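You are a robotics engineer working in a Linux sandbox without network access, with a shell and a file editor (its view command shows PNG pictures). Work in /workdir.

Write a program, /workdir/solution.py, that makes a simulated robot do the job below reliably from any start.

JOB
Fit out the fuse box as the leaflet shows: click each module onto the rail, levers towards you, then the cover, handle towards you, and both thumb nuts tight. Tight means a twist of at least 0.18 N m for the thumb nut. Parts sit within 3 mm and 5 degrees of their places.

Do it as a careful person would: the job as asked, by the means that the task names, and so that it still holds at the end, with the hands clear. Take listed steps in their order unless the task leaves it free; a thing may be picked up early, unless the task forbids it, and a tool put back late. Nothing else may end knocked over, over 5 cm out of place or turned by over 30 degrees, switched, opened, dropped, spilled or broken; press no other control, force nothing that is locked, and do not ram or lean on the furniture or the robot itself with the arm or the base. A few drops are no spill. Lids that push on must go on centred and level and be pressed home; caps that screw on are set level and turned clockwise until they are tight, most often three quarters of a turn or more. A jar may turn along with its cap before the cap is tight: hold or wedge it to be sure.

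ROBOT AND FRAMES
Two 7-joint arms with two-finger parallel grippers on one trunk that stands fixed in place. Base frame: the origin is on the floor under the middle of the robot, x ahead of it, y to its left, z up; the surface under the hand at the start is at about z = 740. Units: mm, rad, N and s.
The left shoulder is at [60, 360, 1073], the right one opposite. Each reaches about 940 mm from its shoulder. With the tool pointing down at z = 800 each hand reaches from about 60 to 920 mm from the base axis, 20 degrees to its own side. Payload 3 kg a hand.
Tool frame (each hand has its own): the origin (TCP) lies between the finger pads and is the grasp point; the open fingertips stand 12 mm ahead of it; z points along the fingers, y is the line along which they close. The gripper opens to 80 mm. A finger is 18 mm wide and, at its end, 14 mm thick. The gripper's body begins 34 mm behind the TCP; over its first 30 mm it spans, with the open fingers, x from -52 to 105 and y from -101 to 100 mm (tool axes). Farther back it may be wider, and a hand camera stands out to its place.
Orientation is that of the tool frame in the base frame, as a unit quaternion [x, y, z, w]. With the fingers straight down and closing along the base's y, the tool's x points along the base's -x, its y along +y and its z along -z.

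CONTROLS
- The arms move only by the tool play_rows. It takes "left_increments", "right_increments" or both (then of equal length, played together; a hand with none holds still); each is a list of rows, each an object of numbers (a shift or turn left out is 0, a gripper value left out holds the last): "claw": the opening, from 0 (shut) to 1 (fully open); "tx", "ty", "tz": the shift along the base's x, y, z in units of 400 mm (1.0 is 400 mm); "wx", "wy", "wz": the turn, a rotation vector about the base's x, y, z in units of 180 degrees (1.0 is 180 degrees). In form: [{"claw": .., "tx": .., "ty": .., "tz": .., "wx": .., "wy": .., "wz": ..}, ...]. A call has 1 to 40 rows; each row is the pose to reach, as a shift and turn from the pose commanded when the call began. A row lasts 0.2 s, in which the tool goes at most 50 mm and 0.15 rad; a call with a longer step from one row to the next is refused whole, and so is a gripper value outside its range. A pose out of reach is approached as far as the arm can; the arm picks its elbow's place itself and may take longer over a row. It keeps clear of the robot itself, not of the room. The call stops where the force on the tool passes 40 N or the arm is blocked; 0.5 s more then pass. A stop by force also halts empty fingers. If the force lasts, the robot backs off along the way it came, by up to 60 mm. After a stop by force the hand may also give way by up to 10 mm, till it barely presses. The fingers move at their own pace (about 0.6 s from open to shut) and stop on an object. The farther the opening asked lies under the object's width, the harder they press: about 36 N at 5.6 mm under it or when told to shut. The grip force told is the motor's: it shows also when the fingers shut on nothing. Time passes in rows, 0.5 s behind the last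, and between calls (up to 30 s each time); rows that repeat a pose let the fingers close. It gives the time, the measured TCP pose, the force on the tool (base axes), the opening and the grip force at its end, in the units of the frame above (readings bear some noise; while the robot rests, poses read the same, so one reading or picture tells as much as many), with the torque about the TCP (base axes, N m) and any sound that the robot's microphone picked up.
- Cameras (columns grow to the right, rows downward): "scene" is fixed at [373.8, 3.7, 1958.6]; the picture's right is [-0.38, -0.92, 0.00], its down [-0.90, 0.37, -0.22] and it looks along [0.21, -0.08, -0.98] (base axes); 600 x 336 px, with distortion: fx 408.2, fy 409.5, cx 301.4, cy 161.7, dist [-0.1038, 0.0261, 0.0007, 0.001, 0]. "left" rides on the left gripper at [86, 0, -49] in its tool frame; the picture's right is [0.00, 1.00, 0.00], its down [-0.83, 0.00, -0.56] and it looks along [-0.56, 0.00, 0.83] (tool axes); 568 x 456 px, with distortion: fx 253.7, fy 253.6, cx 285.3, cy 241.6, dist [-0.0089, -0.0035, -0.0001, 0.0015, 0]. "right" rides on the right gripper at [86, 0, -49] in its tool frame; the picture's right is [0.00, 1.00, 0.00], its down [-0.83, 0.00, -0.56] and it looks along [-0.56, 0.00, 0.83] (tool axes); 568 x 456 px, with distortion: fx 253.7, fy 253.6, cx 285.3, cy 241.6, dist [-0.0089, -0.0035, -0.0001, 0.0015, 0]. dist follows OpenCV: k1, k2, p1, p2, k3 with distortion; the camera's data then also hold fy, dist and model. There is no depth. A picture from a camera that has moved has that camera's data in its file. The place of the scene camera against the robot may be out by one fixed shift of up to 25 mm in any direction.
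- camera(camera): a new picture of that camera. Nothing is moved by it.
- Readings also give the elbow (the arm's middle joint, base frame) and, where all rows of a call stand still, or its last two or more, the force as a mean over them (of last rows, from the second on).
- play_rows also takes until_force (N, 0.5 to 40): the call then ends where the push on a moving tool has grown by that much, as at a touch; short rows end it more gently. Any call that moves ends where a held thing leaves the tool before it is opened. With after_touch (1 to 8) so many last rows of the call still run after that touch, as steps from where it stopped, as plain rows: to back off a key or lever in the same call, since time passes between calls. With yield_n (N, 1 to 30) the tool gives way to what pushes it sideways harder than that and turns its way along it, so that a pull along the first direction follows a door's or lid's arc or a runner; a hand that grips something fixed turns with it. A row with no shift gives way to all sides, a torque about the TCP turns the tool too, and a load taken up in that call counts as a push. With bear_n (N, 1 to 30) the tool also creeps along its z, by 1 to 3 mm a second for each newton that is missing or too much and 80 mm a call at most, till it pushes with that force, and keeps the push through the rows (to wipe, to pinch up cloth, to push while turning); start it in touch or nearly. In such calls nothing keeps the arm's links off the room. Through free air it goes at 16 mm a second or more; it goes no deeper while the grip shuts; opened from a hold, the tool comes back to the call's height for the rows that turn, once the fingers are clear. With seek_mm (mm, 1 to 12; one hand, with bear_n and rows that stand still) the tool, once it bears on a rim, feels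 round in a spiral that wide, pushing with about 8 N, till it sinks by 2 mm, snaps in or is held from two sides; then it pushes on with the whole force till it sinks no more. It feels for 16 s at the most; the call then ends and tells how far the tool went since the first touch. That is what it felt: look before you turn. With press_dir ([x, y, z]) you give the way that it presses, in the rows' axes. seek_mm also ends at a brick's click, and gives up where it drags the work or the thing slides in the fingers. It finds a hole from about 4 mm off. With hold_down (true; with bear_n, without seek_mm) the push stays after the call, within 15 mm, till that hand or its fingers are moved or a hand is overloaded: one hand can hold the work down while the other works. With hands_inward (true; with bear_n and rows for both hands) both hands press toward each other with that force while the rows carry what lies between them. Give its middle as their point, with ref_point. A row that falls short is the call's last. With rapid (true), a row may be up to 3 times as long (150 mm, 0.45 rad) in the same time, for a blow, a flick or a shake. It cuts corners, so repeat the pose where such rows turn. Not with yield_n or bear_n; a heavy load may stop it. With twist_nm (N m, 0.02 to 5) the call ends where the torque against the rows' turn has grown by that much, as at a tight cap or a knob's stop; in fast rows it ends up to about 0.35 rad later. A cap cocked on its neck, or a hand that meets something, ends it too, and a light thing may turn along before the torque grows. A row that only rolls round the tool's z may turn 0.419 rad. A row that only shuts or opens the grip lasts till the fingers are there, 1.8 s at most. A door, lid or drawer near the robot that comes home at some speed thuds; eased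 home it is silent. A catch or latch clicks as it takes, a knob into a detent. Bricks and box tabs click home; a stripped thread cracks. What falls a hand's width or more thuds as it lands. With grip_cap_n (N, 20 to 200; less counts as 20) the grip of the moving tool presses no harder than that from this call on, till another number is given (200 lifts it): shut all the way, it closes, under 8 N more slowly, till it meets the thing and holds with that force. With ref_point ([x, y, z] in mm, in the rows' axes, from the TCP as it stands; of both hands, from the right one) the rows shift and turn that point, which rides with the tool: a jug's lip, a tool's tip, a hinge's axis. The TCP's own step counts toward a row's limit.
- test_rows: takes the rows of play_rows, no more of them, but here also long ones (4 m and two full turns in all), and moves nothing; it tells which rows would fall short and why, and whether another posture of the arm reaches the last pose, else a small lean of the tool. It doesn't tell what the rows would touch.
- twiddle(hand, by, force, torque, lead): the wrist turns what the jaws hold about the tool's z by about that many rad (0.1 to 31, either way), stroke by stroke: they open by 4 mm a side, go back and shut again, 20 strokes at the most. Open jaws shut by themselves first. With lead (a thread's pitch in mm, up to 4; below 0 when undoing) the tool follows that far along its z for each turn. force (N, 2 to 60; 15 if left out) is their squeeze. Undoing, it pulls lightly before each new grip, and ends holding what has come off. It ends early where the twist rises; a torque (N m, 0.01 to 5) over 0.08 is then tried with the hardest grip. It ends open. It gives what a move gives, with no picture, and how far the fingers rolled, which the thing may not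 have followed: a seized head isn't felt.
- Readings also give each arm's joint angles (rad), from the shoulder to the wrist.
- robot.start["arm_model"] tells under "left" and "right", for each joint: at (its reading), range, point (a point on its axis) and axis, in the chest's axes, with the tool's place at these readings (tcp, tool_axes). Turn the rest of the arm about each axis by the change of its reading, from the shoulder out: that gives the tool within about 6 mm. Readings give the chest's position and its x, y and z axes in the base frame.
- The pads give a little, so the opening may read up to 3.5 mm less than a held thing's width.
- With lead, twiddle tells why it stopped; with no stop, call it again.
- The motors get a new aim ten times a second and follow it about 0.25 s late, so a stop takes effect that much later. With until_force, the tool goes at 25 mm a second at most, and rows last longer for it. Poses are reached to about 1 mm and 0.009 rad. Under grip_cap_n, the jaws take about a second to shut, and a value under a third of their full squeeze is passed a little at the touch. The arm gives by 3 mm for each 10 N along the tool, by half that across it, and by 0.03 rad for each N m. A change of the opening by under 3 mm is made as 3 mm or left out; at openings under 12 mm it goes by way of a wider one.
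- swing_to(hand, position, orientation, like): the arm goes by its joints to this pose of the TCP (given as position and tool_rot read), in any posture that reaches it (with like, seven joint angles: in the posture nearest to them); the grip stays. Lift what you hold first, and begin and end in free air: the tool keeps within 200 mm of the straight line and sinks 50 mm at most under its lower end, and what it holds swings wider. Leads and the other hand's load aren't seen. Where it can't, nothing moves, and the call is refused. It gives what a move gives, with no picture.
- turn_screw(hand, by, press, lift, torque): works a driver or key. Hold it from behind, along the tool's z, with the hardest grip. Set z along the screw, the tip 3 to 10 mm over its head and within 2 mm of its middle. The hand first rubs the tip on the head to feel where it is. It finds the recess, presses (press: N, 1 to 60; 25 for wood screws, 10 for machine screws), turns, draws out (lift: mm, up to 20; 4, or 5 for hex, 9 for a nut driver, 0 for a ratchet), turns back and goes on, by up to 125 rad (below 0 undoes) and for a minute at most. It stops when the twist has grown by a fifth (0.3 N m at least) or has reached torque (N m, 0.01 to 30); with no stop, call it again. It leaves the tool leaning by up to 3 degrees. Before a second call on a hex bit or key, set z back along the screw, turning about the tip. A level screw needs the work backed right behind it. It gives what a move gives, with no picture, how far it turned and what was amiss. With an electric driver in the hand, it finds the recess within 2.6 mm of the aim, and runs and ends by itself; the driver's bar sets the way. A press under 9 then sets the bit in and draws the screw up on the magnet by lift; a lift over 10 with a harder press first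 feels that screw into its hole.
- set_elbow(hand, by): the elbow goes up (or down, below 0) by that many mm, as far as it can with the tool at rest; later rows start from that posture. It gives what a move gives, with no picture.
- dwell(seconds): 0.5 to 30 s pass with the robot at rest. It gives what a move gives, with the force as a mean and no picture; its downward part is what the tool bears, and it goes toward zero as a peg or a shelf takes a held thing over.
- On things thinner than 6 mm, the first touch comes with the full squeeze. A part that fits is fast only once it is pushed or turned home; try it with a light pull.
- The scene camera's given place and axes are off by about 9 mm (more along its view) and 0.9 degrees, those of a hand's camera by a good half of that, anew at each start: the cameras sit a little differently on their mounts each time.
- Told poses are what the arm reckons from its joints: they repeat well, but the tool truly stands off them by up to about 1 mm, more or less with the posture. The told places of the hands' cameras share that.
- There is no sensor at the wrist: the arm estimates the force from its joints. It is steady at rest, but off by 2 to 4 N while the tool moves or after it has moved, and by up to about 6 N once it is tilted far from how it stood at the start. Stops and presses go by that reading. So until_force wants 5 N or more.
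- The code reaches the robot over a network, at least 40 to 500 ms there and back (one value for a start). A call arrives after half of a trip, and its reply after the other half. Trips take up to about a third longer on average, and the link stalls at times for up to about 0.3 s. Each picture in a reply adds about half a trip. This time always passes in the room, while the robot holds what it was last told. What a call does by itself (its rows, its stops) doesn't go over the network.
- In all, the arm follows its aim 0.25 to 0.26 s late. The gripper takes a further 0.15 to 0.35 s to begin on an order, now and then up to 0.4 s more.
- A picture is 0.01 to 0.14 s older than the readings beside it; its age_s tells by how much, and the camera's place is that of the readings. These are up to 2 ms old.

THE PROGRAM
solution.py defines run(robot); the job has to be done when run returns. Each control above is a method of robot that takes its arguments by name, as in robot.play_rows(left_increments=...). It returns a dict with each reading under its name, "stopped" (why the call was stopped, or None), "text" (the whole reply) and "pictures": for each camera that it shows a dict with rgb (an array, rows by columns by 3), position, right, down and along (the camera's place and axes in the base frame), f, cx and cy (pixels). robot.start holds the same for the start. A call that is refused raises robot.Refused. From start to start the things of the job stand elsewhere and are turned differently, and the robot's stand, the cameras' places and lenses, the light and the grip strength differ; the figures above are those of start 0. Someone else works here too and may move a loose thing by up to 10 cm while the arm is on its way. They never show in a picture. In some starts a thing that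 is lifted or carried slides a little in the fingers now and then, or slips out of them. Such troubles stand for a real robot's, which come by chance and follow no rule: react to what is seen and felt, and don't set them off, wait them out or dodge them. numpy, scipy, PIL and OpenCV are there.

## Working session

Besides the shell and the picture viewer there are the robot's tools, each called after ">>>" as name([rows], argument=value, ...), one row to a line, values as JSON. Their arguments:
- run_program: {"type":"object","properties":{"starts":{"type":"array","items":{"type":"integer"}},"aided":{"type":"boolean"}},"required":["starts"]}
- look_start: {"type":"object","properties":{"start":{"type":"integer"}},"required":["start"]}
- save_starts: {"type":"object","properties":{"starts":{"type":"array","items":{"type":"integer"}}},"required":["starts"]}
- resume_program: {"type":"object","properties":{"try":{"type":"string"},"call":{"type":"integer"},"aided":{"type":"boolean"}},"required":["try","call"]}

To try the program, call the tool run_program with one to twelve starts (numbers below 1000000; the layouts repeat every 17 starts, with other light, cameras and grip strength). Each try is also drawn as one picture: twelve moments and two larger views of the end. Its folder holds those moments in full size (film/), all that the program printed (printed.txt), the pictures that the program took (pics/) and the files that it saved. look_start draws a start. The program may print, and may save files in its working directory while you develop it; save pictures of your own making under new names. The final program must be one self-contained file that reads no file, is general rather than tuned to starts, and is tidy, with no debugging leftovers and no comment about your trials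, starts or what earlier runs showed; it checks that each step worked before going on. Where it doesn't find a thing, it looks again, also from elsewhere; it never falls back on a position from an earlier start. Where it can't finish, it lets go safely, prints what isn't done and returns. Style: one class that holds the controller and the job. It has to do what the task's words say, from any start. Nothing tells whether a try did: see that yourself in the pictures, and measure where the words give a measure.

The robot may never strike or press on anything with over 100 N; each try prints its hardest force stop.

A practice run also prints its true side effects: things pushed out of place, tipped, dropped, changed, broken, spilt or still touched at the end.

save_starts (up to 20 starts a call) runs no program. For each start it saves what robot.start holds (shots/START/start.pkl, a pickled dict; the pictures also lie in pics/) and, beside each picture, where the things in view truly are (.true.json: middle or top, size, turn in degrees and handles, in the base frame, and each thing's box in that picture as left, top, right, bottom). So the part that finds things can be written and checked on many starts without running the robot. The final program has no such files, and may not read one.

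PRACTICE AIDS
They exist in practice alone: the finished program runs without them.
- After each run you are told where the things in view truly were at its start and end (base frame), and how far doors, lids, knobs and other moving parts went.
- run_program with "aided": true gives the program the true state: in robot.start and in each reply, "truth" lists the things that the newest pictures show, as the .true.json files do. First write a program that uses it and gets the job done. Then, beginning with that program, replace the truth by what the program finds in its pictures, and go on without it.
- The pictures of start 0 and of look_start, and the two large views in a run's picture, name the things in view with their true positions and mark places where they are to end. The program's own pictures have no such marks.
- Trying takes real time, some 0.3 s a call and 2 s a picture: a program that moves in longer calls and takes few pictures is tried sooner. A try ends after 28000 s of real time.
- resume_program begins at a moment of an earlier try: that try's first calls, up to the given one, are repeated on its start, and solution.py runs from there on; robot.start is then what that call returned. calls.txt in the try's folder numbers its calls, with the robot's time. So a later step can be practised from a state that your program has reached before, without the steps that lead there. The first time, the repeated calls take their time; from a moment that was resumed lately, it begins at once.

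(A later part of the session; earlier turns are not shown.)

```bash
cd /workdir; grep -n "Setback\|^==\|TRIAL\|SEEK\|TRUTH\|seated\|nut depth\|plan " runs/021_start119/printed.txt | cut -c1-260 | head -150
```

```text
58:  plan cover weighed (2, 2) cpu 40
73:  plan cover weighed (2, 2) cpu 41
89:    seated cover 0.71 [ 0.33 -0.51 -0.12 -0.06  0.08 -0.26]
90:  plan first nut weighed (8, 2) cpu 43
104:  plan first nut weighed (11, 2) cpu 44
116:    TRIAL 0 0 depth 6.27
117:  TRUTH bear [(' case', [675.0, -170.0, 779.0], -90.0, 0), ('cover', [675.0, -171.0, 814.0], -90.0, 0), ('b nut', [487.0, -443.0, 748.0], 175.0, 0), ('b nut', [675.0, -30.0, 824.0], 156.0, 0)] tool [675.  -29.6 828.7] yaw -120.3 M [ 0.02 -0.09  0.02] j7 -0
119:    SEEK depth 6.17 off [2.26 2.41] took 17.0
120:  TRUTH seek [(' case', [673.0, -170.0, 779.0], -89.0, 0), ('cover', [673.0, -171.0, 814.0], -90.0, 0), ('b nut', [487.0, -443.0, 748.0], 175.0, 0), ('b nut', [672.0, -30.0, 824.0], 157.0, 0)] tool [671.9 -30.  828.6] yaw -121.4 M [ 0.1  -0.07  0.02] j7 -0
129:    TRIAL 2 0 depth 9.84
130:  TRUTH bear [(' case', [673.0, -170.0, 779.0], -89.0, 0), ('cover', [673.0, -172.0, 814.0], -89.0, 0), ('b nut', [487.0, -443.0, 748.0], 175.0, 0), ('b nut', [674.0, -31.0, 827.0], 159.0, 0)] tool [673.9 -30.9 832.5] yaw -119.9 M [ 0.05 -0.07  0.05] j7 -0
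132:    SEEK depth 5.84 off [2.05 3.19] took 7.2
133:  TRUTH seek [(' case', [673.0, -170.0, 779.0], -89.0, 0), ('cover', [673.0, -172.0, 814.0], -89.0, 0), ('b nut', [487.0, -443.0, 748.0], 175.0, 0), ('b nut', [671.0, -30.0, 824.0], 160.0, 0)] tool [671.  -30.1 828.5] yaw -120.1 M [ 0.28 -0.28  0.03] j7 -0
142:    TRIAL -3 0 depth 9.93
143:  TRUTH bear [(' case', [672.0, -170.0, 779.0], -89.0, 0), ('cover', [673.0, -172.0, 814.0], -89.0, 0), ('b nut', [487.0, -443.0, 748.0], 175.0, 0), ('b nut', [676.0, -27.0, 828.0], 160.0, 0)] tool [675.9 -26.8 832.5] yaw -119.6 M [ 0.14 -0.01  0.04] j7 -0
145:    SEEK depth 2.33 off [-11.42   0.78] took 12.2
146:  TRUTH seek [(' case', [672.0, -170.0, 779.0], -89.0, 0), ('cover', [673.0, -172.0, 814.0], -89.0, 0), ('b nut', [487.0, -443.0, 748.0], 175.0, 0), ('b nut', [678.0, -20.0, 821.0], 172.0, 16)] tool [678.6 -19.7 824.9] yaw -119.7 M [0.17 0.03 0.03] j7 -0.5
159:    TRIAL 0 2.5 depth 8.9
160:  TRUTH bear [(' case', [672.0, -170.0, 779.0], -89.0, 0), ('cover', [673.0, -172.0, 814.0], -89.0, 0), ('b nut', [487.0, -443.0, 748.0], 175.0, 0), ('b nut', [671.0, -30.0, 826.0], 172.0, 1)] tool [671.2 -30.  830.5] yaw -119.5 M [ 0.05 -0.01 -0.06] j7 -0
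162:    SEEK depth 6.4 off [-0.17  2.74] took 5.8
163:  TRUTH seek [(' case', [672.0, -170.0, 779.0], -89.0, 0), ('cover', [673.0, -171.0, 814.0], -89.0, 0), ('b nut', [487.0, -443.0, 748.0], 175.0, 0), ('b nut', [670.0, -30.0, 824.0], 172.0, 0)] tool [670.2 -30.8 828. ] yaw -119.8 M [ 0.04 -0.08 -0.04] j7 -0
172:    TRIAL 1.2 -1.2 depth 10.68
173:  TRUTH bear [(' case', [672.0, -170.0, 779.0], -89.0, 0), ('cover', [673.0, -171.0, 814.0], -89.0, 0), ('b nut', [487.0, -443.0, 748.0], 175.0, 0), ('b nut', [675.0, -31.0, 828.0], 173.0, 0)] tool [674.8 -31.3 832. ] yaw -119.7 M [ 0.1   0.   -0.05] j7 -0
175:    SEEK depth 6.58 off [-0.    2.81] took 11.4
176:  TRUTH seek [(' case', [672.0, -170.0, 779.0], -89.0, 0), ('cover', [672.0, -171.0, 814.0], -89.0, 0), ('b nut', [487.0, -443.0, 748.0], 175.0, 0), ('b nut', [670.0, -30.0, 824.0], 172.0, 0)] tool [669.7 -30.6 827.9] yaw -119.9 M [ 0.12 -0.19 -0.03] j7 -0
185:    TRIAL 0 0 depth 10.26
186:  TRUTH bear [(' case', [672.0, -170.0, 779.0], -89.0, 0), ('cover', [672.0, -171.0, 814.0], -89.0, 0), ('b nut', [487.0, -443.0, 748.0], 175.0, 0), ('b nut', [674.0, -29.0, 827.0], 173.0, 0)] tool [673.5 -29.8 831.9] yaw -119.4 M [ 0.12 -0.07 -0.01] j7 -0
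188:    SEEK depth 6.36 off [-0.11  2.83] took 8.6
189:  TRUTH seek [(' case', [672.0, -170.0, 779.0], -89.0, 0), ('cover', [672.0, -171.0, 814.0], -89.0, 0), ('b nut', [487.0, -443.0, 748.0], 175.0, 0), ('b nut', [669.0, -30.0, 824.0], 173.0, 0)] tool [669.1 -30.5 828. ] yaw -119.7 M [ 0.09 -0.02  0.01] j7 -0
191:  TRUTH twiddle [(' case', [672.0, -170.0, 779.0], -89.0, 0), ('cover', [673.0, -171.0, 814.0], -89.0, 0), ('b nut', [487.0, -443.0, 748.0], 175.0, 0), ('b nut', [669.0, -30.0, 822.0], 88.0, 0)] tool [667.8 -32.6 835.2] yaw -161.6 M [-0.02  0.04  0.09] j7 
193:  TRUTH twiddle [(' case', [672.0, -170.0, 779.0], -89.0, 0), ('cover', [673.0, -169.0, 814.0], -89.0, 0), ('b nut', [487.0, -443.0, 748.0], 175.0, 0), ('b nut', [669.0, -30.0, 821.0], 0.0, 0)] tool [668.5 -32.6 831.4] yaw 157.8 M [ 0.38 -0.17 -0.01] j7 0.
195:Setback: the first nut is no longer between the fingers.
309:  plan first nut weighed (2, 2) cpu 120
323:  plan first nut weighed (2, 2) cpu 121
335:    TRIAL 0 0 depth 19.63
336:  TRUTH bear [(' case', [672.0, -170.0, 779.0], -89.0, 0), ('cover', [672.0, -171.0, 814.0], -89.0, 0), ('b nut', [670.0, -30.0, 837.0], 51.0, 0), ('b nut', [669.0, -30.0, 820.0], -74.0, 0)] tool [670.1 -30.6 843.4] yaw 150.9 M [ 0.02 -0.1   0.09] j7 0.997
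338:    SEEK depth 19.13 off [-1.59 -0.05] took 17.2
339:  TRUTH seek [(' case', [672.0, -170.0, 779.0], -89.0, 0), ('cover', [672.0, -171.0, 814.0], -89.0, 0), ('b nut', [671.0, -30.0, 837.0], 50.0, 0), ('b nut', [669.0, -30.0, 820.0], -117.0, 0)] tool [670.6 -30.9 842.9] yaw 150.8 M [0.06 0.04 0.07] j7 0.99
347:    TRIAL 2 0 depth 19.28
348:  TRUTH bear [(' case', [672.0, -170.0, 779.0], -89.0, 0), ('cover', [672.0, -171.0, 814.0], -89.0, 0), ('b nut', [668.0, -29.0, 837.0], 50.0, 0), ('b nut', [669.0, -30.0, 820.0], -118.0, 0)] tool [667.6 -29.6 842.9] yaw 150.7 M [0.19 0.03 0.04] j7 0.997
350:    SEEK depth 18.78 off [1.89 0.51] took 17.1
351:  TRUTH seek [(' case', [672.0, -170.0, 779.0], -89.0, 0), ('cover', [672.0, -171.0, 814.0], -89.0, 0), ('b nut', [668.0, -29.0, 837.0], 45.0, 0), ('b nut', [669.0, -30.0, 820.0], -160.0, 0)] tool [668.  -28.9 842.4] yaw 150.1 M [0.19 0.17 0.05] j7 1.005
359:    TRIAL -3 0 depth 19.62
360:  TRUTH bear [(' case', [672.0, -170.0, 779.0], -89.0, 0), ('cover', [672.0, -171.0, 814.0], -89.0, 0), ('b nut', [673.0, -32.0, 837.0], 45.0, 0), ('b nut', [669.0, -30.0, 820.0], -162.0, 0)] tool [672.8 -31.8 842.2] yaw 151.1 M [0.11 0.27 0.1 ] j7 0.99
362:    SEEK depth 19.22 off [-3.45  0.52] took 17.3
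363:  TRUTH seek [(' case', [672.0, -170.0, 779.0], -89.0, 0), ('cover', [672.0, -171.0, 814.0], -89.0, 0), ('b nut', [673.0, -31.0, 836.0], 39.0, 0), ('b nut', [669.0, -30.0, 819.0], 107.0, 0)] tool [673.1 -31.1 841.8] yaw 150.5 M [ 0.14 -0.05 -0.02] j7 0.995
371:    TRIAL 0 2.5 depth 19.02
372:  TRUTH bear [(' case', [672.0, -170.0, 779.0], -89.0, 0), ('cover', [672.0, -171.0, 814.0], -89.0, 0), ('b nut', [671.0, -27.0, 836.0], 40.0, 0), ('b nut', [669.0, -30.0, 819.0], 109.0, 0)] tool [671.5 -28.1 841.7] yaw 150.8 M [ 0.31  0.04 -0.04] j7 0.998
374:    SEEK depth 18.52 off [0.4  4.45] took 17.0
375:  TRUTH seek [(' case', [672.0, -170.0, 779.0], -89.0, 0), ('cover', [672.0, -171.0, 814.0], -89.0, 0), ('b nut', [671.0, -26.0, 836.0], 39.0, 0), ('b nut', [669.0, -30.0, 819.0], 22.0, 0)] tool [671.6 -26.4 841.2] yaw 150.3 M [0.05 0.23 0.02] j7 1.009
383:    TRIAL 1.2 -1.2 depth 19.06
384:  TRUTH bear [(' case', [672.0, -170.0, 779.0], -89.0, 0), ('cover', [672.0, -171.0, 814.0], -89.0, 0), ('b nut', [668.0, -31.0, 836.0], 40.0, 0), ('b nut', [669.0, -30.0, 819.0], 20.0, 0)] tool [668.8 -31.4 841.4] yaw 151.4 M [-0.01 -0.02  0.05] j7 0.984
386:    SEEK depth 18.66 off [ 1.06 -0.95] took 17.2
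387:  TRUTH seek [(' case', [672.0, -170.0, 779.0], -89.0, 0), ('cover', [672.0, -171.0, 814.0], -89.0, 0), ('b nut', [668.0, -30.0, 836.0], 40.0, 0), ('b nut', [669.0, -30.0, 819.0], -55.0, 0)] tool [669.1 -30.6 841. ] yaw 151.3 M [-0.02  0.04  0.1 ] j7 0.986
394:    TRIAL 0 0 depth 18.97
395:  TRUTH bear [(' case', [672.0, -170.0, 779.0], -89.0, 0), ('cover', [672.0, -171.0, 814.0], -89.0, 0), ('b nut', [669.0, -30.0, 836.0], 39.0, 0), ('b nut', [669.0, -30.0, 819.0], -57.0, 0)] tool [670.1 -30.7 841.2] yaw 150.7 M [-0.19 -0.01  0.07] j7 0.995
397:    SEEK depth 18.67 off [-0.09  0.47] took 17.1
398:  TRUTH seek [(' case', [672.0, -170.0, 779.0], -89.0, 0), ('cover', [672.0, -171.0, 814.0], -89.0, 0), ('b nut', [670.0, -29.0, 836.0], 38.0, 0), ('b nut', [669.0, -30.0, 819.0], -135.0, 0)] tool [670.5 -30.1 840.9] yaw 150.0 M [ 0.12  0.15 -0.01] j7 1.00
400:  TRUTH twiddle [(' case', [672.0, -170.0, 779.0], -89.0, 0), ('cover', [672.0, -171.0, 814.0], -89.0, 0), ('b nut', [669.0, -33.0, 836.0], -3.0, 0), ('b nut', [669.0, -30.0, 819.0], -160.0, 0)] tool [669.  -33.3 840.4] yaw 109.7 M [ 0.02 -0.17  0.06] j7 1
402:  TRUTH twiddle [(' case', [672.0, -170.0, 779.0], -89.0, 0), ('cover', [672.0, -171.0, 814.0], -89.0, 0), ('b nut', [668.0, -33.0, 834.0], -43.0, 0), ('b nut', [669.0, -30.0, 818.0], 159.0, 0)] tool [669.5 -29.6 825.7] yaw -111.5 M [0.09 0.19 0.01] j7 -0.
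404:  TRUTH twiddle [(' case', [672.0, -170.0, 779.0], -89.0, 0), ('cover', [672.0, -171.0, 814.0], -89.0, 0), ('b nut', [671.0, -30.0, 834.0], 72.0, 0), ('b nut', [669.0, -30.0, 817.0], 119.0, 0)] tool [668.9 -30.  827.8] yaw -174.8 M [-0.04 -0.22 -0.01] j7 0
405:Setback: the first nut has jammed.
```

```bash
cd /workdir; sed -n 104,200p runs/021_start119/printed.txt | grep -v TRUTH | cut -c1-330
```

```text
  plan first nut weighed (11, 2) cpu 44
      0 right part [ 511. -328.  907.] [-0. -0.  1.] grip [ 0.5 -0.3 13.8] w 25 lean 0 yaw -26 posture [369.  36.  76.] cost 0.0
      4 right part [675. -30. 809.] [ 0. -0.  1.] grip [ 0.5 -0.3 13.8] w 25 lean 0 yaw 60 posture [612.  45.  13.] cost 0.44
      > r [675.3 -29.8 920. ] miss [ 0.   0.7 -0.2  0.1  0.1 -0.3] F [ 0.4 -2.4 -1.3] w 25.0 swing [ 0.49  0.62  0.    1.57 -0.    0.95 -0.55] got [ 0.48  0.62  0.02  1.57 -0.01  0.95 -0.55] 
      > r [675.3 -29.8 867.4] miss [-0.3 -0.4  0.6  0.1  0.   0.3] F [-0.5  1.1 -0.6] w 25.0 
      > r [675.3 -29.8 844.4] miss [ 0.8 -0.3  0.4 -0.4 -0.4  0.3] F [ 0.6 -1.7 -0.4] w 25.0 
  [v021] right [676.1 -30.1 844.8] t 127.3 cpu 44
    grip first nut 0.91 [29, 28, 28, 24, 28, 4, -13, -8, -14, -13, -1, -12] [-0.17  0.1   0.06 -0.01  0.2  -0.  ]
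    case 0.72 121 [ 674.68 -169.5   740.03] -0.08
      > r [675.1 -29.2 825.4] miss [-0.2 -0.5  3.3  0.   0.3 -0.2] F [ 0.3 -1.5 -0.4] w 25.0 {'until_force': 8} stopped in row 11 (right hand): the force on the tool changed by as much as was asked; the commanded pose now lies on the row's line, as far along as the tool g
      > r [675.1 -29.2 825.4] miss [-0.1 -0.4  3.3  0.   0.3 -0.2] F [-3.2 -5.   5.6] w 25.0 {'until_force': 8}
      > r [675.  -29.6 828.7] miss [0. 0. 0. 0. 0. 0.] F [-3.3 -5.1  5.6] w 25.0 {'bear_n': 6}
    TRIAL 0 0 depth 6.27
      > r [675.  -29.6 828.7] miss [-3.1 -0.4 -0.1  0.4 -0.5 -1.2] F [-2.5  1.6  8.5] w 24.8 {'bear_n': 10, 'seek_mm': 4} the right tool went since the first touch: [-3.2, -0.4, -0.2]
    SEEK depth 6.17 off [2.26 2.41] took 17.0
      > r [671.9 -30.  840.6] miss [-0.1 -3.3 -5.1 -0.4  0.2 -0.3] F [-0.5 -0.4 -0.4] w 24.8 
      > r [675.1 -29.2 844.4] miss [ 0.6  0.4 -0.2  0.1 -0.1 -0.3] F [ 0.1 -0.5 -0.7] w 24.8 
  [v022] right [675.7 -28.8 844.2] t 153.5 cpu 45
    grip first nut 0.9 [29, 28, 29, 25, 25, 0, -14, -13, -9, 1, -7, -15] [-0.08  0.05 -0.04 -0.    0.02 -0.  ]
    case 0.49 120 [ 674.71 -170.06  740.29] 0.07
      > r [673.8 -31.6 825.7] miss [-0.2  0.4  6.8  0.1 -0.   0. ] F [ 0.9 -1.2  0.8] w 24.8 {'until_force': 8} stopped in row 11 (right hand): the force on the tool changed by as much as was asked; the commanded pose now lies on the row's line, as far along as the tool g
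      > r [673.8 -31.6 825.7] miss [-0.1  0.5  6.8  0.1 -0.   0. ] F [ 0.8 -1.5  0.7] w 24.8 {'until_force': 8} stopped in row 4 (right hand): the force on the tool changed by as much as was asked; the commanded pose now lies on the row's line, as far along as the tool go
      > r [673.7 -31.1 832.5] miss [0.2 0.2 0.  0.  0.  0. ] F [-0.8 -2.3  6.1] w 24.8 {'bear_n': 6}
    TRIAL 2 0 depth 9.84
      > r [673.9 -30.9 832.5] miss [-2.9  0.8 -4.  -0.2 -0.1 -0.2] F [ 0.4 -2.7  0.8] w 24.7 {'bear_n': 10, 'seek_mm': 4} the right tool went since the first touch: [-3.0, 0.9, -4.0] stopped in row 6 (right hand): it sank and bears again, or is held from two sides; the commanded pose is now the measured one
    SEEK depth 5.84 off [2.05 3.19] took 7.2
      > r [671.  -30.1 840.5] miss [ 0.5 -0.1 -0.5 -0.1  0.1 -0. ] F [-0.9 -0.9 -0.9] w 24.7 
      > r [674.8 -29.9 844.7] miss [-0.2  0.3 -0.1 -0.2 -0.1 -0.2] F [-0.8 -1.4 -0.7] w 24.7 
  [v023] right [674.6 -29.6 844.6] t 170.3 cpu 45
    grip first nut 0.88 [29, 27, 28, 23, 24, 1, -13, 1, -6, -17, -13, -6] [-0.   -0.02  0.   -0.01 -0.07  0.  ]
    case 0.53 121 [ 673.91 -170.18  740.2 ] 0.22
      > r [675.1 -27.4 825.6] miss [ 0.3  0.3  6.9 -0.1 -0.1  0. ] F [ 0.2 -1.   0. ] w 24.7 {'until_force': 8} stopped in row 11 (right hand): the force on the tool changed by as much as was asked; the commanded pose now lies on the row's line, as far along as the tool g
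      > r [675.1 -27.4 825.6] miss [0.5 0.4 6.9 0.3 0.1 0.2] F [ 0.5 -1.2 -0.4] w 24.7 {'until_force': 8} stopped in row 4 (right hand): the force on the tool changed by as much as was asked; the commanded pose now lies on the row's line, as far along as the tool go
      > r [675.6 -27.  832.5] miss [ 0.3  0.2  0.   0.  -0.3 -0. ] F [ 1.3 -1.6  4.2] w 24.7 {'bear_n': 6}
    TRIAL -3 0 depth 9.93
      > r [675.9 -26.8 832.5] miss [ 2.7  7.1 -7.6  0.   0.4 -0.2] F [ 0.7 -1.6  1.5] w 23.6 {'bear_n': 10, 'seek_mm': 4} the right tool went since the first touch: [2.7, 7.2, -7.6] stopped in row 6 (right hand): it sank and bears again, or is held from two sides; the commanded pose is now the measured one
    SEEK depth 2.33 off [-11.42   0.78] took 12.2
      > r [678.6 -19.7 836.9] miss [ 0.   0.1  0.1  0.1 -0.1  0.2] F [-1.1 -0.7  1. ] w 23.6 
      > r [673.6 -30.  844.6] miss [-0.1  0.4 -0.7 -0.2 -0.1 -0.4] F [ 0.2 -0.7 -0.5] w 23.6 
  [v024] right [673.5 -29.6 843.9] t 192.1 cpu 46
    grip first nut 0.9 [-2, -2, 28, 26, 27, 18, -6, 9, 0, -3, -4, -6] [ 2.41  0.11 -0.83  0.11 16.23 -0.02]
    case 0.47 124 [ 674.9  -169.06  740.25] 0.32
      > r [673.8 -30.1 844. ] miss [ 0.1 -0.2  0.9  0.3  0.   0.2] F [ 0.   0.7 -1. ] w 23.6 
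  [v025] right [673.9 -30.3 844.9] t 194.3 cpu 47
    grip first nut 0.89 [36, 36, 36, 33, 33, 8, 5, 2, -7, 0, 7, -15] [ 0.01  0.05 -0.    0.09  0.07 -0.03]
    case 0.47 83 [ 674.43 -169.55  739.82] 0.31
      > r [671.2 -29.4 824.6] miss [-0.  -0.8  5.9  0.2  0.1  0.2] F [ 0.9 -1.7  0.2] w 23.6 {'until_force': 8} stopped in row 11 (right hand): the force on the tool changed by as much as was asked; the commanded pose now lies on the row's line, as far along as the tool g
      > r [671.2 -29.4 824.6] miss [-0.1 -0.7  5.8 -0.3 -0.1  0.2] F [ 0.2 -0.9 -0.5] w 23.6 {'until_force': 8} stopped in row 3 (right hand): the force on the tool changed by as much as was asked; the commanded pose now lies on the row's line, as far along as the tool go
      > r [671.1 -30.1 830.4] miss [ 0.1  0.1  0.1 -0.1  0.2  0. ] F [-4.8 -4.4  4.3] w 23.6 {'bear_n': 6}
    TRIAL 0 2.5 depth 8.9
      > r [671.2 -30.  830.5] miss [-1.  -0.8 -2.5  0.5 -0.1 -0.2] F [ 0.5 -0.9 -1.8] w 23.5 {'bear_n': 10, 'seek_mm': 4} the right tool went since the first touch: [-1.1, -0.6, -2.5] stopped in row 6 (right hand): it sank and bears again, or is held from two sides; the commanded pose is now the measured one
    SEEK depth 6.4 off [-0.17  2.74] took 5.8
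      > r [670.2 -30.8 840. ] miss [ 0.2  0.6  0.1 -0.2  0.  -0. ] F [-0.4 -1.  -1.9] w 23.5 
      > r [673.4 -30.7 843.6] miss [-0.4 -0.2  0.   0.   0.1  0. ] F [-1.1 -1.4 -0.7] w 23.5 
  [v026] right [673.  -30.9 843.6] t 209.4 cpu 48
    grip first nut 0.87 [35, 35, 35, 32, 32, 10, 3, 11, -9, -10, 31, -12] [ 0.03 -0.11  0.05 -0.02 -0.16  0.01]
    case 0.4 84 [ 674.3  -169.4   739.84] 0.39
      > r [673.5 -32.  824.3] miss [ 0.6  0.2  7.7  0.2  0.1 -0.1] F [-0.9 -1.7 -0.5] w 23.5 {'until_force': 8} stopped in row 11 (right hand): the force on the tool changed by as much as was asked; the commanded pose now lies on the row's line, as far along as the tool g
      > r [673.5 -32.  824.3] miss [ 0.6  0.2  7.7  0.3 -0.1 -0.1] F [-0.8 -1.9 -0.6] w 23.5 {'until_force': 8} stopped in row 4 (right hand): the force on the tool changed by as much as was asked; the commanded pose now lies on the row's line, as far along as the tool go
      > r [674.1 -31.8 832. ] miss [ 0.7  0.5  0.   0.1 -0.1  0. ] F [-2.9 -2.8  6.2] w 23.5 {'bear_n': 6}
    TRIAL 1.2 -1.2 depth 10.68
      > r [674.8 -31.3 832. ] miss [-5.1  0.7 -4.1 -0.3  0.1 -0.2] F [-1.2 -2.4  0.4] w 23.5 {'bear_n': 10, 'seek_mm': 4} the right tool went since the first touch: [-5.2, 0.6, -4.0] stopped in row 6 (right hand): it sank and bears again, or is held from two sides; the commanded pose is now the measured one
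    SEEK depth 6.58 off [-0.    2.81] took 11.4
      > r [669.7 -30.6 839.9] miss [-0.1  0.7  0.2  0.   0.   0. ] F [-2.7 -0.8 -0.5] w 23.5 
      > r [673.  -30.4 843.7] miss [-0.  -0.6 -0.3  0.  -0.1 -0.3] F [-1.  -1.2 -0.5] w 23.5 
  [v027] right [673.  -31.  843.4] t 230.1 cpu 49
    grip first nut 0.89 [35, 34, 35, 32, 33, 10, 8, 4, -7, 12, -10, -10] [-0.04 -0.1  -0.04 -0.03 -0.07  0.01]
    case 0.41 84 [ 673.98 -169.43  739.87] 0.48
      > r [672.4 -30.4 824.6] miss [-0.  -0.   7.3  0.2 -0.1  0.2] F [ 0.3 -1.1  0.4] w 23.5 {'until_force': 8} stopped in row 10 (right hand): the force on the tool changed by as much as was asked; the commanded pose now lies on the row's line, as far along as the tool g
      > r [672.4 -30.4 824.6] miss [ 0.5 -0.   7.3 -0.1 -0.   0.2] F [-0.2 -1.2  1.6] w 23.5 {'until_force': 8} stopped in row 4 (right hand): the force on the tool changed by as much as was asked; the commanded pose now lies on the row's line, as far along as the tool go
      > r [672.9 -30.4 831.9] miss [ 0.6  0.6  0.   0.1 -0.1 -0. ] F [-1.8 -2.   5.7] w 23.5 {'bear_n': 6}
    TRIAL 0 0 depth 10.26
      > r [673.5 -29.8 831.9] miss [-4.4 -0.7 -3.9  0.1 -0.1 -0.4] F [-0.1 -2.1  2.3] w 23.5 {'bear_n': 10, 'seek_mm': 4} the right tool went since the first touch: [-4.4, -1.0, -3.9] stopped in row 6 (right hand): it sank and bears again, or is held from two sides; the commanded pose is now the measured one
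    SEEK depth 6.36 off [-0.11  2.83] took 8.6
      > r [667.8 -32.6 835.2] miss [0. 0. 0. 0. 0. 0.] F [0.7 0.  1.6] w 57.3 twiddle fingers rolled: 6.999 strokes: 6
      > r [668.5 -32.6 831.4] miss [0. 0. 0. 0. 0. 0.] F [-0.7 -2.8 -1. ] w 39.8 twiddle fingers rolled: 6.999 strokes: 6
      > r [667.5 -37.8 842.5] miss [0. 0. 0. 0. 0. 0.] F [ 1.6 -1.4  1.3] w 0.0 twiddle fingers rolled: 6.283 strokes: 5 stopped: the grip shut on nothing
Setback: the first nut is no longer between the fingers.
      > r [662.5 -47.3 920. ] miss [-0.4  0.2 -0.7  0.1 -0.1  0.4] F [-0.3 -1.   0.5] w 0.0 
      > r [662.1 -47.1 920. ] miss [ 0.1 -0.3  0.   0.   0.   0. ] F [-0.4 -1.1  0.7] w 80.1 
      > r [ 480. -520. 1000.] miss [-0.5 -0.2  0.   0.2 -0.2  0.1] F [ 1.  -2.1  1.1] w 80.1 swing [-0.34 -0.11 -0.    2.37 -0.07  1.05 -0.31] got [-0.24 -0.12 -0.1   2.37 -0.07  1.05 -0.3 ] 
  [v028] right [ 479.5 -520.2 1000. ] t 419.3 cpu 50
      > r [ 730. -500. 1000.] miss [ 0.5  0.2 -0.3  0.1  0.2 -0. ] F [-1.1 -1.8 -1.1] w 80.1 swing [-0.2   0.53  0.    1.48 -0.02  1.22 -0.19] got [-0.21  0.54  0.01  1.47 -0.02  1.22 -0.19] 
```

```bash
cd /workdir; sed -n 186,335p runs/021_start119/printed.txt | grep -v "^      >" | cut -c1-400
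```

```text
  TRUTH bear [(' case', [672.0, -170.0, 779.0], -89.0, 0), ('cover', [672.0, -171.0, 814.0], -89.0, 0), ('b nut', [487.0, -443.0, 748.0], 175.0, 0), ('b nut', [674.0, -29.0, 827.0], 173.0, 0)] tool [673.5 -29.8 831.9] yaw -119.4 M [ 0.12 -0.07 -0.01] j7 -0.696
    SEEK depth 6.36 off [-0.11  2.83] took 8.6
  TRUTH seek [(' case', [672.0, -170.0, 779.0], -89.0, 0), ('cover', [672.0, -171.0, 814.0], -89.0, 0), ('b nut', [487.0, -443.0, 748.0], 175.0, 0), ('b nut', [669.0, -30.0, 824.0], 173.0, 0)] tool [669.1 -30.5 828. ] yaw -119.7 M [ 0.09 -0.02  0.01] j7 -0.689
  TRUTH twiddle [(' case', [672.0, -170.0, 779.0], -89.0, 0), ('cover', [673.0, -171.0, 814.0], -89.0, 0), ('b nut', [487.0, -443.0, 748.0], 175.0, 0), ('b nut', [669.0, -30.0, 822.0], 88.0, 0)] tool [667.8 -32.6 835.2] yaw -161.6 M [-0.02  0.04  0.09] j7 -0.031
  TRUTH twiddle [(' case', [672.0, -170.0, 779.0], -89.0, 0), ('cover', [673.0, -169.0, 814.0], -89.0, 0), ('b nut', [487.0, -443.0, 748.0], 175.0, 0), ('b nut', [669.0, -30.0, 821.0], 0.0, 0)] tool [668.5 -32.6 831.4] yaw 157.8 M [ 0.38 -0.17 -0.01] j7 0.597
Setback: the first nut is no longer between the fingers.
  [v028] right [ 479.5 -520.2 1000. ] t 419.3 cpu 50
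  [v029] right [ 730.5 -499.8  999.7] t 422.1 cpu 50
  [v030] right [ 719.9 -199.4  999.7] t 423.9 cpu 51
  [v031] right [ 620.1 -139.9  980.9] t 427.0 cpu 51
  [v032] right [ 480.1 -159.9 1000.1] t 429.8 cpu 51
  [v033] right [ 620.9 -170.2  980.5] t 432.9 cpu 51
  [v034] right [ 619.6 -480.4  980.7] t 435.1 cpu 51
  [v035] left [479.4 400.2 999.7] t 440.3 cpu 51
  [v036] left [739.5 379.5 999.9] t 443.0 cpu 51
  [v037] left [719.  118.6 999.7] t 444.7 cpu 51
  [v038] left [619.5  60.5 980.1] t 447.6 cpu 52
  [v039] left [ 479.6   80.3 1000.3] t 450.4 cpu 52
  [v040] left [619.5  99.9 980. ] t 453.5 cpu 52
  [v041] left [619.5 400.7 980.2] t 455.5 cpu 52
    found assembly 0.89 0.91 [ 671.9 -170.7  740.1] [-0. -0.  1.] 1 of 1
    found leaflet 0.86 0.31 [ 874.4 -169.5  740. ] [-0.5   0.    0.87] 0 of 1
    found purple 0.87 0.26 [732.8 123.1 746. ] [-0. -0.  1.] 0 of 1
    found blue 0.92 0.34 [616.9  61.  746.6] [ 0. -0.  1.] 0 of 1
    found orange 0.87 0.32 [616.9 229.  746.4] [ 0. -0.  1.] 0 of 1
    found yellow 0.83 0.29 [732.7 167.1 746.9] [0. 0. 1.] 0 of 1
    found green 0.88 0.23 [617.  187.1 746.2] [ 0. -0.  1.] 0 of 1
    found red 0.91 0.41 [732.9  70.  746.1] [0. 0. 1.] 0 of 1
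    found holder 0.83 0.37 [674.6 145.1 739.8] [ 0. -0.  1.] 0 of 1
    found black 0.87 0.16 [616.9 145.2 746.5] [0. 0. 1.] 0 of 1
    found grey 0.91 0.58 [880.4 303.6 757.5] [-0. -1. -0.] 134 of 1
    found blank 0.84 0.79 [490.4 345.1 748.5] [ 0.  1. -0.] 53 of 1
    found second nut 0.97 0.54 [ 486.6 -442.9  740. ] [-0.  0.  1.] 129 of 1
    found assembly 0.88 0.9 [ 671.9 -170.7  740.1] [-0. -0.  1.] 1 of 1
    found leaflet 0.88 0.31 [ 874.4 -169.5  740. ] [-0.5   0.    0.87] 0 of 1
    found purple 0.87 0.25 [732.8 123.1 746. ] [-0. -0.  1.] 0 of 1
    found blue 0.92 0.33 [616.9  61.  746.6] [ 0. -0.  1.] 0 of 1
    found orange 0.87 0.32 [616.9 229.1 746.4] [0. 0. 1.] 0 of 1
    found yellow 0.83 0.29 [732.7 167.1 746.9] [0. 0. 1.] 0 of 1
    found green 0.89 0.23 [617.  187.1 746.2] [ 0. -0.  1.] 0 of 1
    found red 0.91 0.41 [732.9  70.  746.1] [0. 0. 1.] 0 of 1
    found holder 0.84 0.37 [674.6 145.1 739.8] [ 0. -0.  1.] 0 of 1
    found black 0.86 0.16 [616.9 145.2 746.5] [0. 0. 1.] 0 of 1
    found grey 0.91 0.57 [880.4 303.6 757.5] [-0. -1. -0.] 134 of 1
    found blank 0.84 0.79 [490.4 345.1 748.5] [ 0.  1. -0.] 53 of 1
    found second nut 0.98 0.53 [ 486.6 -442.9  739.9] [-0.  0.  1.] 131 of 1
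    found assembly 0.88 0.9 [ 671.9 -170.7  740.1] [-0. -0.  1.] 1 of 1
    found leaflet 0.88 0.31 [ 874.4 -169.5  740. ] [-0.5   0.    0.87] 0 of 1
    found purple 0.87 0.25 [732.8 123.1 746. ] [-0. -0.  1.] 0 of 1
    found blue 0.92 0.34 [616.9  61.  746.6] [ 0. -0.  1.] 0 of 1
    found orange 0.86 0.32 [616.9 229.  746.4] [ 0. -0.  1.] 0 of 1
    found yellow 0.83 0.29 [732.7 167.1 747. ] [0. 0. 1.] 0 of 1
    found green 0.89 0.23 [617.  187.1 746.2] [ 0. -0.  1.] 0 of 1
    found red 0.91 0.41 [732.9  70.  746.1] [0. 0. 1.] 0 of 1
    found holder 0.84 0.37 [674.6 145.1 739.8] [ 0. -0.  1.] 0 of 1
    found black 0.87 0.16 [616.9 145.2 746.5] [0. 0. 1.] 0 of 1
    found grey 0.91 0.57 [880.4 303.6 757.5] [-0. -1. -0.] 134 of 1
    found blank 0.84 0.79 [490.4 345.1 748.5] [ 0.  1. -0.] 53 of 1
    found second nut 0.97 0.53 [ 486.6 -442.9  739.9] [-0.  0.  1.] 129 of 1
  [v042] left [476.8 400.7 975.3] t 488.8 cpu 97
  [v043] left [731.7 371.7 976.3] t 491.5 cpu 97
  [v044] left [710.9 103.7 999.6] t 493.4 cpu 97
  [v045] left [604.5  44.  960.2] t 496.3 cpu 97
  [v046] left [456.2  85.9 984.3] t 499.1 cpu 97
  [v047] left [616.6  98.2 974. ] t 502.2 cpu 97
  [v048] left [616.2 382.  960.8] t 504.4 cpu 97
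  [v049] right [ 451.6 -490.4  989.8] t 509.0 cpu 97
  [v050] right [ 705.  -526.1  985.1] t 511.6 cpu 97
  [v051] right [ 713.1 -215.4  977.8] t 514.3 cpu 98
  [v052] right [ 591.6 -117.5  969.3] t 518.1 cpu 98
  [v053] right [ 452.3 -178.4  996.4] t 521.0 cpu 98
  [v054] right [ 591.  -157.8  965. ] t 524.0 cpu 98
  [v055] right [ 596.7 -507.1  978. ] t 526.9 cpu 98
    found assembly 0.88 0.94 [ 671.7 -170.9  740.1] [-0.  0.  1.] 1 of 1
    found leaflet 0.88 0.28 [ 874.4 -170.9  740. ] [-0.5  -0.    0.87] 0 of 1
    found holder 0.36 0.27 [673.4 148.2 740. ] [0. 0. 1.] -1 of 6
    found purple 0.82 0.22 [732.9 122.9 746.2] [ 0. -0.  1.] 0 of 1
    found blue 0.87 0.29 [617.   61.  745.9] [0. 0. 1.] 0 of 1
    found orange 0.81 0.32 [617.  226.8 746.9] [ 0.   -0.05  1.  ] 0 of 1
    found yellow 0.81 0.27 [732.8 166.8 746.8] [0. 0. 1.] 0 of 1
    found green 0.78 0.2 [616.8 186.8 746.2] [ 0.   -0.01  1.  ] 0 of 5
    found red 0.94 0.39 [732.9  70.  746.2] [0. 0. 1.] 0 of 1
    found holder 0.8 0.36 [674.7 144.9 739.8] [-0. -0.  1.] 0 of 1
    found black 0.75 0.13 [616.8 145.  746.4] [0.   0.01 1.  ] -1 of 1
    found grey 0.89 0.58 [880.4 303.5 757.5] [-0. -1. -0.] 134 of 3
    found blank 0.86 0.82 [490.5 345.1 748.5] [ 0.  1. -0.] 53 of 3
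    found first nut 0.98 0.57 [ 486.8 -442.7  739.9] [0. 0. 1.] -115 of 3
  plan first nut weighed (2, 2) cpu 120
      0 right part [ 487. -443.  740.] [0. 0. 1.] grip [ 0.   0.  14.7] w 25 lean 0 yaw -265 posture [364.   9. -61.] cost 0.58
      8 right part [669. -31. 809.] [ 0. -0.  1.] grip [ 0.   0.  14.7] w 25 lean 0 yaw 61 posture [606.  45.  12.] cost 0.0
  [v056] right [ 486.4 -443.   919.8] t 552.7 cpu 120
    found first nut 0.94 0.48 [ 486.9 -443.1  740.1] [0. 0. 1.] -115 of 1
  [v057] right [ 487.2 -442.7  799.7] t 554.9 cpu 120
    found first nut 0.94 0.5 [ 486.8 -442.5  740.1] [-0.  0.  1.] -115 of 1
  plan first nut weighed (2, 2) cpu 121
      0 right part [ 486. -442.  905.] [ 0. -0.  1.] grip [ 0.5  0.3 15.1] w 25 lean 0 yaw -265 posture [351.  35. -61.] cost 0.0
      5 right part [669. -31. 809.] [0. 0. 1.] grip [ 0.5  0.3 15.1] w 25 lean 0 yaw -29 posture [606.  45. 102.] cost 0.0
  [v058] right [668.2 -30.8 846. ] t 569.6 cpu 121
    grip first nut 0.88 [26, 24, 22, 26, -2, -1, 16, -11, 0, -12, -18, 10] [ 0.28  0.09  0.21  0.01 -0.15  0.  ]
    case 0.86 258 [ 671.73 -170.09  739.94] 0.94
    TRIAL 0 0 depth 19.63
```

```bash
cd /workdir; for r in 021_start121 021_start122 021_start128; do echo "#### $r"; grep -n "twiddle\|Setback\|^==\|SEEK" runs/$r/printed.txt | sed 's/miss \[0. 0. 0. 0. 0. 0.\]//' | grep -v "TRUTH seek\|TRUTH bear" | sed "s/(' case', [^)]*), //; s/('cover', [^)]*), //" | cut -c1-250; done
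```

```text
#### 021_start121
120:    SEEK depth 6.52 off [ 0.29 -0.16] took 5.3
133:    SEEK depth 6.84 off [0.79 0.01] took 5.1
146:    SEEK depth 6.21 off [ 0.95 -0.17] took 9.2
158:    SEEK depth 6.29 off [1.6  4.75] took 5.9
175:    SEEK depth 7.19 off [7.74 2.67] took 6.4
190:    SEEK depth 7.0 off [ 2.93 -1.03] took 5.5
192:      > r [664.2  43.  833.9]  F [-1.3  0.5 -1.1] w 38.7 twiddle fingers rolled: 6.999 strokes: 3
193:  TRUTH twiddle [('b nut', [452.0, -264.0, 748.0], 7.0, 0), ('b nut', [664.0, 43.0, 822.0], 132.0, 0)] tool [664.2  43.  833.9] yaw 109.8 M [-0.1  -0.21 -0.06] j7 1.791
194:      > r [665.2  43.2 827.1]  F [-1.1 -0.2 -0.1] w 38.1 twiddle fingers rolled: 6.999 strokes: 4
195:  TRUTH twiddle [('b nut', [452.0, -264.0, 748.0], 7.0, 0), ('b nut', [665.0, 43.0, 821.0], 91.0, 0)] tool [665.2  43.2 827.1] yaw -111.8 M [ 0.01 -0.23  0.03] j7 -0.401
196:      > r [667.4  43.3 827.3]  F [-1.  -1.  -0.6] w 38.1 twiddle fingers rolled: 6.999 strokes: 4
197:  TRUTH twiddle [('b nut', [452.0, -264.0, 748.0], 7.0, 0), ('b nut', [666.0, 43.0, 820.0], 49.0, 0)] tool [667.4  43.3 827.3] yaw -152.9 M [ 0.08 -0.14 -0.05] j7 0.246
198:      > r [665.7  42.7 825.8]  F [-1.9  0.5 -0.4] w 37.8 twiddle fingers rolled: 6.999 strokes: 4
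199:  TRUTH twiddle [('b nut', [452.0, -264.0, 748.0], 7.0, 0), ('b nut', [666.0, 43.0, 819.0], 7.0, 0)] tool [665.7  42.7 825.8] yaw 165.3 M [-0.12 -0.19  0.02] j7 0.901
200:      > r [665.7  43.1 827.6]  F [-1.4 -0.2 -1.1] w 37.8 twiddle fingers rolled: 6.999 strokes: 3
201:  TRUTH twiddle [('b nut', [452.0, -264.0, 748.0], 7.0, 0), ('b nut', [666.0, 43.0, 818.0], -32.0, 0)] tool [665.7  43.1 827.6] yaw 124.6 M [ 0.01 -0.3  -0.1 ] j7 1.541
202:      > r [666.7  43.2 826.8]  F [ 0.1  0.8 -0.9] w 37.1 twiddle fingers rolled: 3.072 strokes: 3 stopped: the twist at the wrist rose to the torque asked for
203:  TRUTH twiddle [('b nut', [452.0, -264.0, 748.0], 7.0, 0), ('b nut', [666.0, 43.0, 817.0], 150.0, 0)] tool [666.7  43.2 826.8] yaw 168.9 M [-0.11 -0.18  0.  ] j7 0.843
204:      > r [664.6  42.2 827.5]  F [-2.2 -0.7  0.6] w 37.4 twiddle fingers rolled: 1.833 strokes: 3 stopped: the twist at the wrist rose to the torque asked for
205:  TRUTH twiddle [('b nut', [452.0, -264.0, 748.0], 7.0, 0), ('b nut', [666.0, 43.0, 817.0], 149.0, 0)] tool [664.6  42.2 827.5] yaw -149.3 M [ 0.03 -0.31  0.  ] j7 0.169
206:      > r [665.7  42.9 828.1]  F [-2.   0.1 -0.1] w 38.4 twiddle fingers rolled: 3.002 strokes: 5
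207:  TRUTH twiddle [('b nut', [452.0, -264.0, 748.0], 7.0, 0), ('b nut', [666.0, 43.0, 817.0], 147.0, 0)] tool [665.7  42.9 828.1] yaw 151.2 M [ 0.02 -0.19 -0.08] j7 1.105
208:      > r [665.8  42.8 827.4]  F [-1.7  1.9 -1.4] w 40.0 twiddle fingers rolled: 0.663 strokes: 2 stopped: the twist at the wrist rose to the torque asked for
209:  TRUTH twiddle [('b nut', [452.0, -264.0, 748.0], 7.0, 0), ('b nut', [666.0, 43.0, 817.0], 147.0, 0)] tool [665.8  42.8 827.4] yaw 166.8 M [-0.09 -0.43 -0.12] j7 0.857
210:      > r [665.4  42.9 827.4]  F [-1.6  1.7 -0.4] w 37.8 twiddle fingers rolled: -0.035 strokes: 2 stopped: the twist at the wrist rose to the torque asked for
211:  TRUTH twiddle [('b nut', [452.0, -264.0, 748.0], 7.0, 0), ('b nut', [666.0, 43.0, 817.0], 151.0, 0)] tool [665.4  42.9 827.4] yaw 172.2 M [-0.15 -0.2   0.11] j7 0.768
235:== LYING 541.2
#### 021_start122
151:    SEEK depth 6.31 off [ 0.05 -0.23] took 3.8
164:    SEEK depth 6.32 off [0.32 0.58] took 4.7
177:    SEEK depth 6.54 off [0.23 0.25] took 7.7
190:    SEEK depth 6.68 off [0.3  0.32] took 5.9
203:    SEEK depth 6.7 off [1.   0.12] took 6.0
216:    SEEK depth 6.91 off [0.57 0.44] took 4.3
218:      > l [743.3  40.8 829.4]  F [ 1.3 -0.2 -1. ] w 39.5 twiddle fingers rolled: 6.999 strokes: 4
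219:  TRUTH twiddle [('b nut', [524.0, -338.0, 748.0], 1.0, 0), ('b nut', [744.0, 41.0, 822.0], 124.0, 0)] tool [743.3  40.8 829.4] yaw 108.4 M [ 0.07  0.18 -0.07] j7 -0.735
220:      > l [743.   41.7 827.1]  F [-1.6 -1.3 -1.8] w 38.8 twiddle fingers rolled: 6.999 strokes: 4
221:  TRUTH twiddle [('b nut', [524.0, -338.0, 748.0], 1.0, 0), ('b nut', [744.0, 41.0, 821.0], 89.0, 0)] tool [743.   41.7 827.1] yaw 66.9 M [ 0.24 -0.09 -0.01] j7 -1.41
222:      > l [742.6  41.  826.5]  F [ 0.5  0.  -1.8] w 37.8 twiddle fingers rolled: 6.999 strokes: 4
223:  TRUTH twiddle [('b nut', [744.0, 41.0, 820.0], 48.0, 0)] tool [742.6  41.  826.5] yaw 25.6 M [ 0.11  0.05 -0.01] j7 -2.079
224:      > l [743.2  40.7 827.1]  F [ 1.  -2.1 -1.8] w 37.6 twiddle fingers rolled: 6.999 strokes: 3
225:  TRUTH twiddle [('b nut', [744.0, 41.0, 819.0], 7.0, 0)] tool [743.2  40.7 827.1] yaw -15.5 M [ 0.31 -0.03  0.08] j7 -2.747
226:      > l [743.   40.4 826. ]  F [-0.5  0.4  0.4] w 37.6 twiddle fingers rolled: 6.999 strokes: 4
227:  TRUTH twiddle [('b nut', [743.0, 41.0, 818.0], -35.0, 0)] tool [743.   40.4 826. ] yaw 122.7 M [-0.08 -0.01 -0.07] j7 -0.501
228:      > l [742.7  40.9 827.5]  F [-0.3  0.6  0.1] w 36.9 twiddle fingers rolled: 3.718 strokes: 4 stopped: the twist at the wrist rose to the torque asked for
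229:  TRUTH twiddle [('b nut', [743.0, 41.0, 817.0], 109.0, 0)] tool [742.7  40.9 827.5] yaw 129.1 M [ 0.07 -0.02  0.01] j7 -0.398
230:      > l [742.7  40.6 828.1]  F [ 0.2 -0.2  0.4] w 37.6 twiddle fingers rolled: 3.159 strokes: 4 stopped: the twist at the wrist rose to the torque asked for
231:  TRUTH twiddle [('b nut', [743.0, 41.0, 817.0], 104.0, 0)] tool [742.7  40.6 828.1] yaw 126.3 M [ 0.05 -0.01  0.  ] j7 -0.44
232:      > l [742.9  40.2 828.1]  F [0.  2.1 0.6] w 37.6 twiddle fingers rolled: 0.017 strokes: 2 stopped: the twist at the wrist rose to the torque asked for
233:  TRUTH twiddle [('b nut', [743.0, 41.0, 817.0], 103.0, 0)] tool [742.9  40.2 828.1] yaw 124.0 M [-0.19  0.14  0.07] j7 -0.475
234:      > l [742.9  40.1 828.2]  F [-1.  -0.9 -0.3] w 36.9 twiddle fingers rolled: 0.017 strokes: 2 stopped: the twist at the wrist rose to the torque asked for
235:  TRUTH twiddle [('b nut', [743.0, 41.0, 817.0], 103.0, 0)] tool [742.9  40.1 828.2] yaw 122.1 M [ 0.11 -0.02  0.02] j7 -0.504
236:      > l [742.9  40.2 828.1]  F [-1.3 -0.1 -1.5] w 37.4 twiddle fingers rolled: -0.035 strokes: 2 stopped: the twist at the wrist rose to the torque asked for
237:  TRUTH twiddle [('b nut', [743.0, 41.0, 817.0], 104.0, 0)] tool [742.9  40.2 828.1] yaw 125.1 M [-0.08 -0.1   0.03] j7 -0.457
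263:== LYING 548.1
336:    SEEK depth 6.51 off [-0.24  1.09] took 5.5
338:      > r [ 744.3 -239.   829. ]  F [1.1 0.2 1. ] w 37.6 twiddle fingers rolled: 3.997 strokes: 2
339:  TRUTH twiddle [('b nut', [744.0, -239.0, 823.0], -147.0, 0), ('b nut', [743.0, 41.0, 817.0], 104.0, 0)] tool [ 744.3 -239.   829. ] yaw 100.7 M [ 0.03  0.08 -0.06] j7 1.325
#### 021_start128
119:    SEEK depth 5.78 off [-0.49  0.28] took 5.7
132:    SEEK depth 6.62 off [1.09 0.29] took 7.1
145:    SEEK depth 6.36 off [-0.55  0.36] took 5.8
158:    SEEK depth 7.01 off [-0.07  0.56] took 5.3
170:    SEEK depth 7.23 off [1.15 3.92] took 17.7
177:Setback: the case isn't where it was.
186:Setback: the right hand didn't get through: stopped in row 4 (right hand): the force on the tool passed its limit at 45 N (the readings are from after the stop); the commanded pose is now the measured one.
195:Setback: the right hand didn't get through: stopped in row 4 (right hand): the force on the tool passed its limit at 50 N (the readings are from after the stop); the commanded pose is now the measured one.
204:Setback: the right hand didn't get through: stopped in row 4 (right hand): the force on the tool passed its limit at 46 N (the readings are from after the stop); the commanded pose is now the measured one.
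213:Setback: the right hand didn't get through: stopped in row 4 (right hand): the force on the tool passed its limit at 40 N (the readings are from after the stop); the commanded pose is now the measured one.
222:Setback: the right hand didn't get through: stopped in row 4 (right hand): the force on the tool passed its limit at 48 N (the readings are from after the stop); the commanded pose is now the measured one.
231:Setback: the right hand didn't get through: stopped in row 4 (right hand): the force on the tool passed its limit at 42 N (the readings are from after the stop); the commanded pose is now the measured one.
240:Setback: the first nut has slipped out.
276:    raise Setback(f"the {self.hand} hand didn't get through: {stopped or 'out of reach'}")
277:<run_path>.Setback: the right hand didn't get through: stopped in row 5 (right hand): the force on the tool passed its limit at 53 N (the readings are from after the stop); the commanded pose is now the measured one
```

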